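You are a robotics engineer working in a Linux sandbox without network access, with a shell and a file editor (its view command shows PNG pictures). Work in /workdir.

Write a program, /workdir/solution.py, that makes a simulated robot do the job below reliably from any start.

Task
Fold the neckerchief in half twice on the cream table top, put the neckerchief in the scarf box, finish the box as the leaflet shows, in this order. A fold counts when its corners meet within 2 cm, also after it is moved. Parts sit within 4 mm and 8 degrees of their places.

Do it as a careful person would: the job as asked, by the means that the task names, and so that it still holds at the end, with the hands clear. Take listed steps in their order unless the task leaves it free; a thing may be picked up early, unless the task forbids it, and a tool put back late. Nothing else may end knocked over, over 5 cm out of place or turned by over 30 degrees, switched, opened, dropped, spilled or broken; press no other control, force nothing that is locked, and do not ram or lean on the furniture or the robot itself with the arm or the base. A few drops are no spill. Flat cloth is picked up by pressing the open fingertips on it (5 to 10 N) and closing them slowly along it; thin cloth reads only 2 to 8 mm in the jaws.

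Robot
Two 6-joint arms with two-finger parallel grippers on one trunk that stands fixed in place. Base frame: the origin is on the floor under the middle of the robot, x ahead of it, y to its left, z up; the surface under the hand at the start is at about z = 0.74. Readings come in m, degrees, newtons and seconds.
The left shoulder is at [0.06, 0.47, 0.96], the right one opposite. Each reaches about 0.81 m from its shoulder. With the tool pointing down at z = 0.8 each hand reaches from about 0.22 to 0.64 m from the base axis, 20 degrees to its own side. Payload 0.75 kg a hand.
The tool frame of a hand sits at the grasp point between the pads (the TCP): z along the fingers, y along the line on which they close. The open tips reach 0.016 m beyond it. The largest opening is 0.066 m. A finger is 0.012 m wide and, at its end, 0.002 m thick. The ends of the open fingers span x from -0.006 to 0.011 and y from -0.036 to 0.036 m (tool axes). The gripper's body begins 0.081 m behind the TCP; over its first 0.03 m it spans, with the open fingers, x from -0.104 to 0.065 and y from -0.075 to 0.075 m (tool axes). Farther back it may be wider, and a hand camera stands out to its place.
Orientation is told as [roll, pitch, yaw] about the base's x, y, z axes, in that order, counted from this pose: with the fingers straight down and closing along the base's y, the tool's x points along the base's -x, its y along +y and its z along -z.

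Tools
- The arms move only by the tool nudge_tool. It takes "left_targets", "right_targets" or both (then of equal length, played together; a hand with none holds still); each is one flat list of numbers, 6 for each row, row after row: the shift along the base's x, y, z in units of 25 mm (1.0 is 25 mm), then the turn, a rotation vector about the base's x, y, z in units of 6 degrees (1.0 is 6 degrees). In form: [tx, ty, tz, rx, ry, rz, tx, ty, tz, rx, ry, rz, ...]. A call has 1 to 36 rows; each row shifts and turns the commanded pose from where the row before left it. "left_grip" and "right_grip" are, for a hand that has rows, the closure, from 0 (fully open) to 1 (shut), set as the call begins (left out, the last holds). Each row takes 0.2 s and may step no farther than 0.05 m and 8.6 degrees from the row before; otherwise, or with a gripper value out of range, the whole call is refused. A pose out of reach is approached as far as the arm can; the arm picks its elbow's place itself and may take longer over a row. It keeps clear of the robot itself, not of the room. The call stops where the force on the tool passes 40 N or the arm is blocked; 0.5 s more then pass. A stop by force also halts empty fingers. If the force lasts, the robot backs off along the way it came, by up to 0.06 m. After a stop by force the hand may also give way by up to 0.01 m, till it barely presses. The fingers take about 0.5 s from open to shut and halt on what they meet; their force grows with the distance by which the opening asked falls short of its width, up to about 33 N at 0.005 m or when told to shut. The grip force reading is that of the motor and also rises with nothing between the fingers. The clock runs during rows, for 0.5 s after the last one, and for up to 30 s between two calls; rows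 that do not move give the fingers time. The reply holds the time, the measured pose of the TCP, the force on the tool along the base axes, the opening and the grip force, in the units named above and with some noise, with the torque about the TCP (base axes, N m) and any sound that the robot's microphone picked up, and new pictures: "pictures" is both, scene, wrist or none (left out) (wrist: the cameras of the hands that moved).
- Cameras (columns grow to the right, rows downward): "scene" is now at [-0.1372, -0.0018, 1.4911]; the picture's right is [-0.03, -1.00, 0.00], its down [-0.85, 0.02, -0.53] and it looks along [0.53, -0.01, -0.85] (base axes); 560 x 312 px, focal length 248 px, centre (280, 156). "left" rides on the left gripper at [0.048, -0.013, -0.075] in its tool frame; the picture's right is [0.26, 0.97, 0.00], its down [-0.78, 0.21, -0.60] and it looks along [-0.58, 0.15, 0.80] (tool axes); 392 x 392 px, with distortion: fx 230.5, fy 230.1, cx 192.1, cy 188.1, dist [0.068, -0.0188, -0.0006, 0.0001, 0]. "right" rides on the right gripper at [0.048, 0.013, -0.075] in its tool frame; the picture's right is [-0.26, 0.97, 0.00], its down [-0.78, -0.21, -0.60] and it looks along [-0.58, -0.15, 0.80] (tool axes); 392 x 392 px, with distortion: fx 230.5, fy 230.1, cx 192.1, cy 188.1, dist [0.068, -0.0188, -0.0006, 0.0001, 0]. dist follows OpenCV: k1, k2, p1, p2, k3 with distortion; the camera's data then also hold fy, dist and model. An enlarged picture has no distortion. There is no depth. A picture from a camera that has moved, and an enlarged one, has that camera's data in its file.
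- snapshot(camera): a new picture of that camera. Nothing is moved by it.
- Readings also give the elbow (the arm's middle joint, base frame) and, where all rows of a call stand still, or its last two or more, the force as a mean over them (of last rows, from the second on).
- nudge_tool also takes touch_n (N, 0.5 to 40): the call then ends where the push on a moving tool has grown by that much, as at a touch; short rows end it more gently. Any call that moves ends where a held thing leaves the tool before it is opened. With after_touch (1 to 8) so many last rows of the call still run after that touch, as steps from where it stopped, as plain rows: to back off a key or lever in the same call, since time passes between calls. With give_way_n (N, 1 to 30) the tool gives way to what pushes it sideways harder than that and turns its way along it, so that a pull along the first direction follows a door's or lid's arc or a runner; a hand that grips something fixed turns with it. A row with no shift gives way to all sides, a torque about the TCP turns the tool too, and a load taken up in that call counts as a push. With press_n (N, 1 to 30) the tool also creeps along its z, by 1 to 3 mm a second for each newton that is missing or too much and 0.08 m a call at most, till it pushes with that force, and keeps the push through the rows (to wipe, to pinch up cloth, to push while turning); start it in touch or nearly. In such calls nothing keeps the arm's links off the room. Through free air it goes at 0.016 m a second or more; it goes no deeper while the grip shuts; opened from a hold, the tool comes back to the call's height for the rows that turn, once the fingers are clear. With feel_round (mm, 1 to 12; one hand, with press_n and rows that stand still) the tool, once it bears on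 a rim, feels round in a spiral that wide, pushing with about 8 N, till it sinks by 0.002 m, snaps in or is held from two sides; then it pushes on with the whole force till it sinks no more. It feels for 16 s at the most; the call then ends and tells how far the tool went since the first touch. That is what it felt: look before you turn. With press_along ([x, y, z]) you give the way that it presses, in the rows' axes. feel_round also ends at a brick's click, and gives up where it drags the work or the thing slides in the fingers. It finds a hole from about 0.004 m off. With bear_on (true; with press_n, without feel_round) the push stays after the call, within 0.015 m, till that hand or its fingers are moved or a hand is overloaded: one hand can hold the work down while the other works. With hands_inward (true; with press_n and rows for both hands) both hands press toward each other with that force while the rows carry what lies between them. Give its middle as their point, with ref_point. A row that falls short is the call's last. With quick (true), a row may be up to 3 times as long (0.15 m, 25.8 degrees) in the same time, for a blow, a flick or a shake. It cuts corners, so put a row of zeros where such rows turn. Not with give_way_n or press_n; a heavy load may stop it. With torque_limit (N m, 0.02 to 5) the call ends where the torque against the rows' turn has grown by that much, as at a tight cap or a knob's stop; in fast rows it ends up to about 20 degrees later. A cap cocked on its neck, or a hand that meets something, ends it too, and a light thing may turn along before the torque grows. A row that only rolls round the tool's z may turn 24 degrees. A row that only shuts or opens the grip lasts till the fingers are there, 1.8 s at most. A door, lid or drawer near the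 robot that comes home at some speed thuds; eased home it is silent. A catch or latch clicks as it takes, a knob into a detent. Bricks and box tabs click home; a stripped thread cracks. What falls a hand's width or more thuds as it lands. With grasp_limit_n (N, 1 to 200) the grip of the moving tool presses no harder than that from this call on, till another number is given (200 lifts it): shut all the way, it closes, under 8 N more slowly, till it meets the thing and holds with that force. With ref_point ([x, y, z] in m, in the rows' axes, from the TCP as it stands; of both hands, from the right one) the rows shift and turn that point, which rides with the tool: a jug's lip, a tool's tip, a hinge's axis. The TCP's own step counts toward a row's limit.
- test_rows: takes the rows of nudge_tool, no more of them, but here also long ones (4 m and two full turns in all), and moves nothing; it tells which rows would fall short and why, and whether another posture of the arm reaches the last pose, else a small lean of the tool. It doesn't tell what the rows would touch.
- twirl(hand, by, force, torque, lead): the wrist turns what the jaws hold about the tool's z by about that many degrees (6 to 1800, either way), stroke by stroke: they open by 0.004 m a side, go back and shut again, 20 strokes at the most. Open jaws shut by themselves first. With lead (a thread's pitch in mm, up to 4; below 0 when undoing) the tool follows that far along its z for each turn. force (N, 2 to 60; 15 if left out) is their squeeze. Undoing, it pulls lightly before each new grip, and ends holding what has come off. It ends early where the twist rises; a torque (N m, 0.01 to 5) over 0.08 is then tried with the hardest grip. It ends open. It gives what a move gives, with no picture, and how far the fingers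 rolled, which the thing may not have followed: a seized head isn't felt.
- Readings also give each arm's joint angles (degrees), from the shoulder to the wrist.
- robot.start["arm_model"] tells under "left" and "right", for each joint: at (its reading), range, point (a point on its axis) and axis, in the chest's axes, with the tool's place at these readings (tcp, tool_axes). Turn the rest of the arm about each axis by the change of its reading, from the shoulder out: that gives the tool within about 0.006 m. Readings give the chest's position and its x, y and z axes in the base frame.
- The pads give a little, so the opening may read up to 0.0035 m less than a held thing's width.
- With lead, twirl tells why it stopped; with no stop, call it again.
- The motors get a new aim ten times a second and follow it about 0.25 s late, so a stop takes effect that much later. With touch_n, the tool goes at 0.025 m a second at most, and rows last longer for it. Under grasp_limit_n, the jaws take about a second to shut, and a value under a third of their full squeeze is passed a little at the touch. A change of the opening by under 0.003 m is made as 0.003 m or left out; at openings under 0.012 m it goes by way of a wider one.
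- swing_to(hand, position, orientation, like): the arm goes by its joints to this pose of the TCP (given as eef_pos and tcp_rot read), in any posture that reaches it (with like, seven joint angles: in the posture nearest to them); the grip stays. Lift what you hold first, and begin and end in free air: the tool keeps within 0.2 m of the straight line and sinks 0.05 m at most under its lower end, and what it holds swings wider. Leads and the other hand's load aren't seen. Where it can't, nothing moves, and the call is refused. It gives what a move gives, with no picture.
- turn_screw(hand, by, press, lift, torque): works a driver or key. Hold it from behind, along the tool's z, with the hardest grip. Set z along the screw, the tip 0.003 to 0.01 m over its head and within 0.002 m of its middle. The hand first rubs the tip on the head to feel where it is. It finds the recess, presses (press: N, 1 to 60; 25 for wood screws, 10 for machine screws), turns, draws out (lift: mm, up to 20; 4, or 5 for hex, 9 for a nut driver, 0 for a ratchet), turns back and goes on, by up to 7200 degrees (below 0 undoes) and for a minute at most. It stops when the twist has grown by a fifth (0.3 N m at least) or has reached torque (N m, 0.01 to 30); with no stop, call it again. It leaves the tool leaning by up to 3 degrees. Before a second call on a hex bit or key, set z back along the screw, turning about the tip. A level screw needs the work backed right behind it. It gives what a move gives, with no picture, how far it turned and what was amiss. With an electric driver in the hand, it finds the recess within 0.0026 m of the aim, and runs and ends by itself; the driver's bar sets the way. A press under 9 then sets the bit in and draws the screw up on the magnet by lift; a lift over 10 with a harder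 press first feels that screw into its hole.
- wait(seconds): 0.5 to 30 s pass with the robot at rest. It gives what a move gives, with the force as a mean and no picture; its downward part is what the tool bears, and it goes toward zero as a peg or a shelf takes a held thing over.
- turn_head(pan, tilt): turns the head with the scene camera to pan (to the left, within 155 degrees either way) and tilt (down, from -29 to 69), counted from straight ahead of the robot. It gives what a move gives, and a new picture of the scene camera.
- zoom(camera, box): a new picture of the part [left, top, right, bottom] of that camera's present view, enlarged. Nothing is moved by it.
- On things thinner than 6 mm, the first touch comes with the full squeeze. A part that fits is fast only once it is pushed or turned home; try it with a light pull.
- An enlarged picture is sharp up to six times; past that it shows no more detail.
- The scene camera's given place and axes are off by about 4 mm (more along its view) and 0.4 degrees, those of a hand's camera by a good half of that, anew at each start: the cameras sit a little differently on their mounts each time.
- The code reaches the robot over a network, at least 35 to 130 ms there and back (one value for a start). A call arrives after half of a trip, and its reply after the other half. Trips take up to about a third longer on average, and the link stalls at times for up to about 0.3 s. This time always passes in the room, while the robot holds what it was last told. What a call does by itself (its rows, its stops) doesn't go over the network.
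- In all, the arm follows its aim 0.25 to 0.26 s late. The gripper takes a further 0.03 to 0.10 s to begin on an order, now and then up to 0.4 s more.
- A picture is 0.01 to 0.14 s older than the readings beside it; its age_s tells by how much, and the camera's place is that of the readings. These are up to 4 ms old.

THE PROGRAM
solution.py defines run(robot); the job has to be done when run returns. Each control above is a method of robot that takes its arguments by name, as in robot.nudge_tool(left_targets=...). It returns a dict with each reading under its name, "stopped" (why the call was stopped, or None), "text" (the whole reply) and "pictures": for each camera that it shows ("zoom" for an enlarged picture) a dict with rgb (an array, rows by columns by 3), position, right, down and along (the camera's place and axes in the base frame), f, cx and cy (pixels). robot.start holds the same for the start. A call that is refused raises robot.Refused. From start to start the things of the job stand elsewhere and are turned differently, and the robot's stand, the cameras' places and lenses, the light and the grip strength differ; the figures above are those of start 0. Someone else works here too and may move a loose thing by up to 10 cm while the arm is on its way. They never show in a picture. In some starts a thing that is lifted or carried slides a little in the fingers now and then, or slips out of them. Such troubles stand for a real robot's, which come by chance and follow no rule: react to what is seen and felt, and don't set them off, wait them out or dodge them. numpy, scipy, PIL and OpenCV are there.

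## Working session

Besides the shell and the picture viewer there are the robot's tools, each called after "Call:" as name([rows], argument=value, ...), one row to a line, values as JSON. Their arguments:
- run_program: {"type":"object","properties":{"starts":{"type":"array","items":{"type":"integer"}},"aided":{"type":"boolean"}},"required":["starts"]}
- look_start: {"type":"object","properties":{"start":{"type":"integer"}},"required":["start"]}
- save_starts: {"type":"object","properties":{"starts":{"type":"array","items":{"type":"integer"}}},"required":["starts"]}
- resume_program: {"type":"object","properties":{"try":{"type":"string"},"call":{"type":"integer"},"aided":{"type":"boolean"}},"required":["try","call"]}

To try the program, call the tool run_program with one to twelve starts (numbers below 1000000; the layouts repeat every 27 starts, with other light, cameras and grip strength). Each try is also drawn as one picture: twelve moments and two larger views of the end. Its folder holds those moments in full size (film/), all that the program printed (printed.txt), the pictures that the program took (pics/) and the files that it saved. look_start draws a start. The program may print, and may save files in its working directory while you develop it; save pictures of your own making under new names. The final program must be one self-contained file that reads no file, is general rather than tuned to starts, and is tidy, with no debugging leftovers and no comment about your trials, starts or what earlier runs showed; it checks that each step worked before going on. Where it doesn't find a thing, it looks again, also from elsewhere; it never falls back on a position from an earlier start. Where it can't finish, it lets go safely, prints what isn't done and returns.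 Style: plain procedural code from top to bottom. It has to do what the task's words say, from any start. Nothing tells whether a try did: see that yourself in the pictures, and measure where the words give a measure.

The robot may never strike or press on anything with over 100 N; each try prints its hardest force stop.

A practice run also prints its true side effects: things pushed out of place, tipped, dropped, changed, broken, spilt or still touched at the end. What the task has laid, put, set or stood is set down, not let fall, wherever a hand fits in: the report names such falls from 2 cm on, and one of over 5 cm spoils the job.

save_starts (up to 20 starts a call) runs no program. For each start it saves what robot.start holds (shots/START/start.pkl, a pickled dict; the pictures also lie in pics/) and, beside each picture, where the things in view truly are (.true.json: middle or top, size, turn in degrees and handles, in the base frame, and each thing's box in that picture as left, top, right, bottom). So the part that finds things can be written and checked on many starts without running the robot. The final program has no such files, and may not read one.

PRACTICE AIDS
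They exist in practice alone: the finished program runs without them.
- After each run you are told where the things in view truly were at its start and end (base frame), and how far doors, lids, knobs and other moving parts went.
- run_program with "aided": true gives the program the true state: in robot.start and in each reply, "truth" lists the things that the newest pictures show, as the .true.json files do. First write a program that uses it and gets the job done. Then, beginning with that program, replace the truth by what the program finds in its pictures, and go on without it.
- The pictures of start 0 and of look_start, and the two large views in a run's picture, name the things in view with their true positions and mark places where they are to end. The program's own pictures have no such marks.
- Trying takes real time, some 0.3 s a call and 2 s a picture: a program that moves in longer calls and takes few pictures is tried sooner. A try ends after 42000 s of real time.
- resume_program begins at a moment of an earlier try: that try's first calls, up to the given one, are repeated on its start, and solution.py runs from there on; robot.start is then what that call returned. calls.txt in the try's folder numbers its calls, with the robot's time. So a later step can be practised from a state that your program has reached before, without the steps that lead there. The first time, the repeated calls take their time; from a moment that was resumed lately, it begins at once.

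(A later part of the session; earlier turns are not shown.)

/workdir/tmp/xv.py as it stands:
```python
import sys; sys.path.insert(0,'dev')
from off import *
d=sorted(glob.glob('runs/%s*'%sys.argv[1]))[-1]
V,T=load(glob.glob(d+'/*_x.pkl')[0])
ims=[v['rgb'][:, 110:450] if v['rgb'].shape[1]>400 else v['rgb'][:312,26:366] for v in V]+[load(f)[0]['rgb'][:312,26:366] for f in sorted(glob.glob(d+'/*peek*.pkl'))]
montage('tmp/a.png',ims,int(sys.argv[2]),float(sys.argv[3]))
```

```bash
cd /workdir; grep -v '0.74. .*0.74.*\] 0\|down\|TWICE' runs/099_start6/log.txt | cut -c1-150; python3 tmp/xv.py 099 5 .85
```

```text
549 #318 resumed 318 ['stopped', 'text', 'time_s', 'left_eef_pos', 'left_tcp_rot', 'left_ft_force']
559 #323 TRY 0.0325 0.006 0.045
559 #325 before MEET [(5, 1, 0), (6, 3, 2)] max 13
559 #325 [ 0.394 -0.125] 0.0 34.85226211996226 0
566 #326 close look right [-0.784  1.382] 0.00
575 #335 pressed [array([2.034, 1.753, 4.669])]
580 #337 stuck [0.0115]
581 #338 pinched [('right', 0.0101)]
581 #340 shut MEET [(6, 3, 2), (10, 2, 0)] max 30
594 #347 TRY 0.065 0.005 0.066
594 #349 before MEET [(6, 3, 2), (10, 2, 0)] max 30
594 #349 no square 9
594 #350 end MEET [(6, 3, 2), (10, 2, 0)] max 30
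```

View /workdir/tmp/a.png

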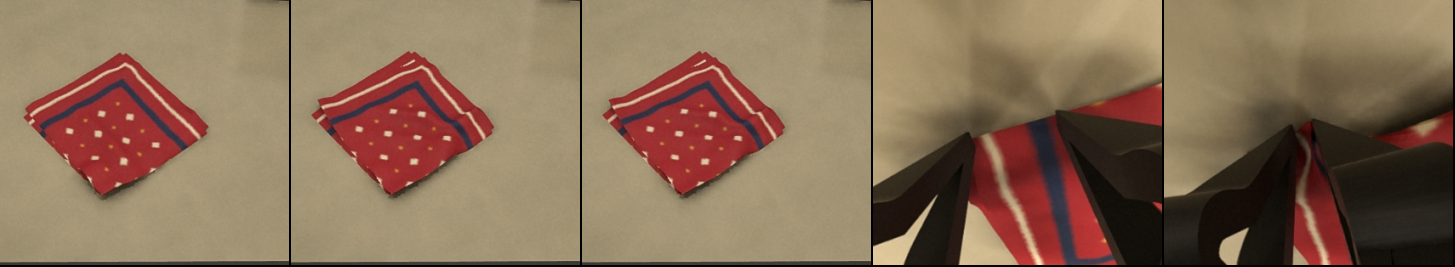

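```bash
cd /workdir; wc -l dev/*.py
```

```text
    14 dev/arm.py
    38 dev/base0.py
    12 dev/build.py
     8 dev/ed.py
    16 dev/m_all.py
    15 dev/m_cal.py
    12 dev/m_g.py
    16 dev/m_look.py
    18 dev/m_t.py
    25 dev/m_x.py
     9 dev/m_y.py
    37 dev/mock.py
    65 dev/off.py
   445 dev/p1_core.py
   217 dev/p2_calib.py
   124 dev/p3_see.py
   333 dev/p4_gifts.py
   173 dev/p5_lid.py
   209 dev/p6_print.py
   269 dev/p7_cloth.py
   261 dev/p7b_fold.py
   175 dev/p7c_job.py
    86 dev/p8_dev.py
    67 dev/vis.py
    13 dev/x_util.py
  2657 total
```

```bash
cd /workdir; cat dev/p1_core.py
```

```text
"""Folds the neckerchief twice, packs it and five small gifts into the scarf box, and puts the lid on.

All lengths are in metres in the base frame and all angles in degrees, joint angles (radians) apart.
"""
import cv2
import numpy as np
from scipy.ndimage import map_coordinates
from scipy.optimize import least_squares
from scipy.spatial import ConvexHull
from scipy.spatial.transform import Rotation

HANDS = ("left", "right")
SIDE = {"left": 1, "right": -1}
OTHER = {"left": "right", "right": "left"}
JOINTS = [0, 1, 3, 4, 5, 6]                 # the third of the seven readings is no joint
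UP = np.array([0.0, 0.0, 1.0])
FINGERS_DOWN = np.diag([-1.0, 1.0, -1.0])
TIP = 0.016                                 # fingertips beyond the TCP
JAWS = 0.066                                # widest opening

W = {}                                      # the robot, its last reply and all that has been measured


class Trouble(Exception):
    """A step that cannot be finished."""


# ---------------------------------------------------------------- geometry

def unit(v):
    v = np.asarray(v, float)
    return v / max(np.linalg.norm(v), 1e-12)


def dist(a, b):
    return float(np.linalg.norm(np.asarray(a, float) - np.asarray(b, float)))


def wrap(angle, period=360.0):
    return (angle + period / 2) % period - period / 2


def heading(angle):
    return np.array([np.cos(np.radians(angle)), np.sin(np.radians(angle))])


def bearing(v):
    return float(np.degrees(np.arctan2(v[1], v[0])))


def turn(rotvec):
    return cv2.Rodrigues(np.asarray(rotvec, float))[0]


def turn_of(matrix):
    return Rotation.from_matrix(matrix).as_rotvec()


def frame(position, rotation=None):
    T = np.eye(4)
    T[:3, 3] = position
    if rotation is not None:
        T[:3, :3] = rotation
    return T


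def apply(T, points):
    return np.asarray(points, float) @ T[:3, :3].T + T[:3, 3]


def shifted(T, by):
    return frame(T[:3, 3] + by, T[:3, :3])


def above(xy, height):
    """The point that lies `height` over the table at xy."""
    return np.array([xy[0], xy[1], W["table"] + height])


def flat_frame(place, height=0.0):
    """The frame of a thing that lies level at place = (x, y, yaw)."""
    return frame(above(place, height), turn(UP * np.radians(place[2])))


def tool_pose(point, yaw, lean=0.0, toward=None, depth=TIP):
    """The TCP pose that has the point `depth` along the fingers at `point`.

    The jaws close across the direction `yaw`; the fingers lean by `lean` toward the direction `toward`.
    """
    axis = np.append(heading((yaw if toward is None else toward) - 90), 0)
    R = turn(axis * np.radians(lean)) @ turn(UP * np.radians(yaw)) @ FINGERS_DOWN
    return frame(np.asarray(point, float) - depth * R[:, 2], R)


def between(A, B, t):
    R = turn(t * turn_of(B[:3, :3] @ A[:3, :3].T)) @ A[:3, :3]
    return frame(A[:3, 3] * (1 - t) + B[:3, 3] * t, R)


def gap(A, B):
    """The distance and the angle between two poses."""
    return dist(A[:3, 3], B[:3, 3]), float(np.degrees(np.linalg.norm(turn_of(B[:3, :3] @ A[:3, :3].T))))


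# ---------------------------------------------------------------- the arms

def load_arms(start):
    chest = np.array(start["chest position"])
    for hand in HANDS:
        model = start["arm_model"][hand]
        W[hand] = {
            "at": np.radians(model["at"])[JOINTS],
            "range": np.radians(model["range"])[JOINTS],
            "axes": np.array([unit(model["axis"][j]) for j in JOINTS]),
            "points": np.array(model["point"])[JOINTS] + chest,
            "tool": frame(model["tcp"] + chest, Rotation.from_matrix(np.array(model["tool_axes"]).T).as_matrix()),
            "offsets": np.zeros(6),         # true joint angles minus their readings
            "base": np.eye(4),              # true place of the whole arm, from its given one
            "mount": np.eye(4),             # true place of the hand's camera, from its given one
        }


def chain(hand, q):
    """The tool pose at the joint angles q, with each joint's axis and a point on it."""
    arm, T, axes, points = W[hand], np.eye(4), [], []
    for axis, point, angle in zip(arm["axes"], arm["points"], q - arm["at"]):
        axes.append(T[:3, :3] @ axis)
        points.append(apply(T, point))
        R = turn(axis * angle)
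        T = T @ frame(point - R @ point, R)
    return T @ arm["tool"], np.array(axes), np.array(points)


def shoulder(hand):
    return W[hand]["points"][1]


def outward(hand, point):
    """The direction from the hand's shoulder to a point."""
    return bearing(np.asarray(point)[:2] - shoulder(hand)[:2])


def solve_arm(hand, goal, seed=None, margin=3.0):
    """True joint angles, elbow up, that give the pose; None if the arm cannot take it."""
    goal = np.linalg.inv(W[hand]["base"]) @ goal
    if seed is None:
        waist = np.radians(outward(hand, goal[:3, 3] - 0.2 * goal[:3, 2])) * W[hand]["axes"][0][2]
        q = np.array([waist, 0.3, 1.4, 0.0, 1.2, 0.0])
        T, axes, _ = chain(hand, q)
        x = turn(np.cross(goal[:3, 2], T[:3, 2])) @ goal[:3, 0]
        q[5] = np.arctan2(np.cross(T[:3, 0], x) @ axes[5], T[:3, 0] @ x)
    else:
        q = np.array(seed)
    for _ in range(40):
        T, axes, points = chain(hand, q)
        error = np.r_[goal[:3, 3] - T[:3, 3], 0.2 * turn_of(goal[:3, :3] @ T[:3, :3].T)]
        if np.linalg.norm(error) < 2e-5:
            break
        J = np.vstack([np.cross(axes, T[:3, 3] - points).T, 0.2 * axes.T])
        step = np.linalg.solve(J.T @ J + 1e-5 * np.eye(6), J.T @ error)
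        q += step * min(1.0, 0.3 / np.abs(step).max())
    else:
        return None
    if seed is None:
        q[5] = wrap(q[5], 2 * np.pi)
    low, high = W[hand]["range"].T
    room = np.radians(margin)
    if (q < low + room).any() or (q > high - room).any():
        return None
    if q[2] < np.radians(20) + room or q[2] > np.radians(155):
        return None                         # stretched or folded up
    if margin >= 0 and (q[4] < np.radians(12) or abs(q[3]) > np.radians(100)):
        return None                         # close to a wrist flip
    return q


def reaches(hand, *poses, margin=3.0):
    """Whether the arm can pass through these poses, one after the other."""
    q = None
    for T in poses:
        q = solve_arm(hand, T, q, margin)
        if q is None:
            return False
    return True


def read_joints(hand, reply=None):
    return np.radians((reply or W["reply"])[hand + "_joint angles"])[JOINTS]


def read_pose(hand, reply=None):
    reply = reply or W["reply"]
    R = Rotation.from_euler("xyz", reply[hand + "_tcp_rot"], degrees=True).as_matrix()
    return frame(reply[hand + "_eef_pos"], R @ FINGERS_DOWN)


def correction(hand, q, errors):
    """What takes a pose as read at the joint readings q to the true one."""
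    return errors["base"] @ chain(hand, q + errors["offsets"])[0] @ np.linalg.inv(chain(hand, q)[0])


def pose(hand):
    """The true pose of the TCP."""
    return correction(hand, read_joints(hand), W[hand]) @ read_pose(hand)


def tips(hand):
    return apply(pose(hand), [0, 0, TIP])


def yaw_of(hand):
    """The yaw that the hand has once its lean is taken out, within half a turn of the way from its shoulder."""
    R = pose(hand)[:3, :3]
    R = turn(unit(np.cross(R[:, 2], -UP)) * np.arccos(np.clip(-R[2, 2], -1, 1))) @ R
    out = outward(hand, tips(hand))
    return out + wrap(bearing(-R[:, 0]) - out)


def opening(hand):
    return W["reply"][hand + "_grip_width"]


# ---------------------------------------------------------------- moving

def nudge(rows, grips=None, **options):
    """One call of nudge_tool. rows: for each hand (n, 6) steps in metres and radians; grips: openings."""
    scale = np.array([1 / 0.025] * 3 + [np.degrees(1) / 6] * 3)
    for hand, steps in rows.items():
        options[hand + "_targets"] = (np.asarray(steps, float) * scale).ravel().tolist()
    for hand, width in (grips or {}).items():
        options[hand + "_grip"] = float(np.clip(1 - width / JAWS, 0, 1))
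    W["reply"] = W["robot"].nudge_tool(**options)
    return W["reply"]


def still(hands, count=1, grips=None, **options):
    return nudge({hand: np.zeros((count, 6)) for hand in hands}, grips, **options)


def play(postures, rest=0, grips=None, **options):
    """Takes the arms through true joint angles, one set a row, and then rests for some rows."""
    rows = {}
    for hand, path in postures.items():
        poses = [chain(hand, q - W[hand]["offsets"])[0] for q in path]
        poses.insert(0, chain(hand, read_joints(hand))[0])
        poses[0][:3, 3] = read_pose(hand)[:3, 3]
        rows[hand] = [np.r_[B[:3, 3] - A[:3, 3], turn_of(B[:3, :3] @ A[:3, :3].T)] for A, B in zip(poses, poses[1:])]
        rows[hand] += [np.zeros(6)] * rest
    count = len(next(iter(rows.values())))
    calls = -(-count // 36)
    for k, part in enumerate(np.array_split(np.arange(count), calls)):
        chosen = {key: value for key, value in options.items() if key != "pictures" or k == calls - 1}
        reply = nudge({hand: [steps[i] for i in part] for hand, steps in rows.items()}, grips, **chosen)
        if reply["stopped"]:
            break
    return reply


def posture(hand):
    return read_joints(hand) + W[hand]["offsets"]


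def glide(paths, step=0.03, **options):
    """Moves each hand along straight lines through its list of poses; the hands keep time."""
    now = {hand: pose(hand) for hand in paths}
    postures = {hand: [posture(hand)] for hand in paths}
    for goals in zip(*paths.values()):
        gaps = [gap(now[hand], goal) for hand, goal in zip(paths, goals)]
        count = int(np.ceil(max(max(d / step, a / (18.0 if options.get("quick") else 7.0), 0.01) for d, a in gaps)))
        for hand, goal in zip(paths, goals):
            for i in range(1, count + 1):
                q = solve_arm(hand, between(now[hand], goal, i / count), postures[hand][-1], margin=-3.0)
                if q is None:
                    raise Trouble(f"the {hand} arm cannot follow its path")
                postures[hand].append(q)
            now[hand] = goal
    return play({hand: path[1:] for hand, path in postures.items()}, **options)


def swing(goals, step=0.04, **options):
    """Moves the hands by their joints to these poses, never lower on the way than at the lower end."""
    ends = {}
    for hand, goal in goals.items():
        ends[hand] = solve_arm(hand, goal, margin=0.0)
        if ends[hand] is None:
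            raise Trouble(f"the {hand} arm cannot reach {np.round(goal[:3, 3], 2)}")
    t = np.linspace(0, 1, 25)[:, None]
    count = 1
    for hand, end in ends.items():
        poses = [chain(hand, q)[0] for q in posture(hand) * (1 - t) + end * t]
        pace = max(max(d / step, a / 7.5) for d, a in map(gap, poses, poses[1:]))
        count = max(count, int(np.ceil(pace * 24)))
    postures = {}
    for hand, end in ends.items():
        t = np.linspace(0, 1, count + 1)[1:, None]
        floor = min(pose(hand)[2, 3], goals[hand][2, 3])
        postures[hand] = []
        for q in posture(hand) * (1 - t) + end * t:
            T = W[hand]["base"] @ chain(hand, q)[0]
            raised = solve_arm(hand, shifted(T, UP * (floor - T[2, 3])), q, -3.0) if T[2, 3] < floor else None
            postures[hand].append(q if raised is None else raised)
    return play(postures, **options)


def settle(goals, within=0.002, tries=3, **options):
    """Corrects what sag and friction have left between the hands and their goals."""
    for _ in range(tries):
        off = [hand for hand in goals if gap(pose(hand), goals[hand])[0] > within]
        if not off:
            break
        glide({hand: [goals[hand]] for hand in off}, step=0.01, rest=1, **options)


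def rest_pose(hand):
    return tool_pose(shoulder(hand) + [0.24, 0.2 * SIDE[hand], 0.06], 0)


def park(*hands, **options):
    """Takes the hands up and out to the sides, where they hide nothing from the head camera."""
    hands = [hand for hand in hands if gap(pose(hand), rest_pose(hand))[0] > 0.03]
    low = {hand: [shifted(pose(hand), UP * (W["table"] + 0.13 - tips(hand)[2]))]
           for hand in hands if tips(hand)[2] < W["table"] + 0.11}
    low = {hand: path for hand, path in low.items() if reaches(hand, pose(hand), *path, margin=-3.0)}
    if low:
        glide(low)
    if hands:
        swing({hand: rest_pose(hand) for hand in hands}, **options)


# ---------------------------------------------------------------- the cameras

def given_frame(picture):
    axes = np.stack([picture["right"], picture["down"], picture["along"]], 1)
    return frame(picture["position"], Rotation.from_matrix(axes).as_matrix())


def view_of(picture, camera):
    """A picture together with the true place of its camera."""
    view = {"rgb": picture["rgb"], "camera": camera, "given": given_frame(picture), "dist": picture.get("dist"),
            "f": np.array([picture["f"], picture.get("fy", picture["f"])]),
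            "centre": np.array([picture["cx"], picture["cy"]])}
    if camera != "scene":
        view["q"] = read_joints(camera)
        view["tool"] = pose(camera)
        view["opening"] = opening(camera)
    view["T"] = camera_frame(view, W[camera])
    return view


def camera_frame(view, errors):
    T = view["given"] @ errors["mount"]
    return T if view["camera"] == "scene" else correction(view["camera"], view["q"], errors) @ T


def distort(view, xy):
    if view["dist"] is None:
        return xy
    k1, k2, p1, p2, k3 = view["dist"]
    x, y = xy[..., 0], xy[..., 1]
    r = np.minimum(x * x + y * y, 2.5)
    gain = 1 + k1 * r + k2 * r ** 2 + k3 * r ** 3
    return np.stack([x * gain + 2 * p1 * x * y + p2 * (r + 2 * x * x),
                     y * gain + p1 * (r + 2 * y * y) + 2 * p2 * x * y], -1)


def project(view, points, T=None):
    """Pixel coordinates of points; the middle of the first pixel is (0.5, 0.5)."""
    T = view["T"] if T is None else T
    local = (np.asarray(points, float) - T[:3, 3]) @ T[:3, :3]
    return distort(view, local[..., :2] / np.maximum(local[..., 2:], 1e-3)) * view["f"] + view["centre"]


def rays(view, pixels):
    seen = (np.asarray(pixels, float) - view["centre"]) / view["f"]
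    xy = seen.copy()
    for _ in range(6):
        xy += seen - distort(view, xy)
    return np.concatenate([xy, np.ones_like(xy[..., :1])], -1) @ view["T"][:3, :3].T


def on_level(view, pixels, height):
    """Where the rays through these pixels pass at `height` over the table."""
    way, eye = rays(view, pixels), view["T"][:3, 3]
    return eye + way * ((W["table"] + height - eye[2]) / np.minimum(way[..., 2:], -1e-3))


def sample(image, pixels):
    return map_coordinates(image, [pixels[..., 1] - 0.5, pixels[..., 0] - 0.5], order=1, mode="nearest")


def in_picture(view, pixels, border=1):
    rows, columns = view["rgb"].shape[:2]
    return ((pixels > border) & (pixels < np.array([columns, rows]) - border)).all(-1)


def look():
    W["overview"] = view_of(W["robot"].snapshot(camera="scene")["pictures"]["scene"], "scene")
    return W["overview"]


def look_at(points, border=0.02):
    """An enlarged picture from the head camera that shows these points and a border round them."""
    wide = W["overview"]
    points = np.atleast_2d(points)
    pixels = project(wide, np.vstack([points + d for d in np.vstack([np.eye(3), -np.eye(3)]) * border]))
    size = np.array(wide["rgb"].shape[1::-1])
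    half = size / 2 * np.clip((np.ptp(pixels, axis=0) / size).max(), 1 / 6, 0.9)
    middle = np.clip((pixels.min(0) + pixels.max(0)) / 2, half, size - half)
    box = np.round(np.r_[middle - half, middle + half]).astype(int).tolist()
    return view_of(W["robot"].zoom(camera="scene", box=box)["pictures"]["zoom"], "scene")


def hand_view(hand):
    """The picture that came with the last reply, or a new one."""
    pictures = W["reply"]["pictures"]
    return view_of((pictures if hand in pictures else W["robot"].snapshot(camera=hand)["pictures"])[hand], hand)


def plan_of(view, low, high, height, cell):
    """The picture redrawn from above at `height` over the table: rows go with x, columns with y."""
    x, y = np.meshgrid(np.arange(low[0], high[0], cell), np.arange(low[1], high[1], cell), indexing="ij")
    pixels = project(view, np.stack([x, y, np.full_like(x, W["table"] + height)], -1))
    where = (pixels - 0.5).astype(np.float32)
    return cv2.remap(view["rgb"], where[..., 0], where[..., 1], cv2.INTER_LINEAR), in_picture(view, pixels)


def learn_tint(view):
    """Notes the colour of the cream table top in this camera: colours are told relative to it."""
    rgb, seen = plan_of(view, (0.25, -0.6), (0.7, 0.6), 0.0, 0.005)
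    colours = rgb[seen].astype(float)
    light = colours[:, 1] > 0.7 * np.percentile(colours[:, 1], 90)
    W[view["camera"]]["tint"] = np.median(colours[light], 0)


def colour(view, rgb=None, blur=0.8):
    """Redness, blueness and lightness (logarithms; the table top has zero of each)."""
    rgb = cv2.GaussianBlur((view["rgb"] if rgb is None else rgb).astype(np.float32), (0, 0), blur)
    tint = W[view["camera"]]["tint"]
    r, g, b = np.moveaxis(np.log(rgb / tint + 0.04), -1, 0) - np.log(1.04)
    return r - g, b - g, np.maximum(np.maximum(r, g), b)


def navy(view, rgb=None):
    red, blue, light = colour(view, rgb)
    return (blue - red > 0.4) & (red < 0.05) & (blue > 0.25) & (light < -0.1)
```

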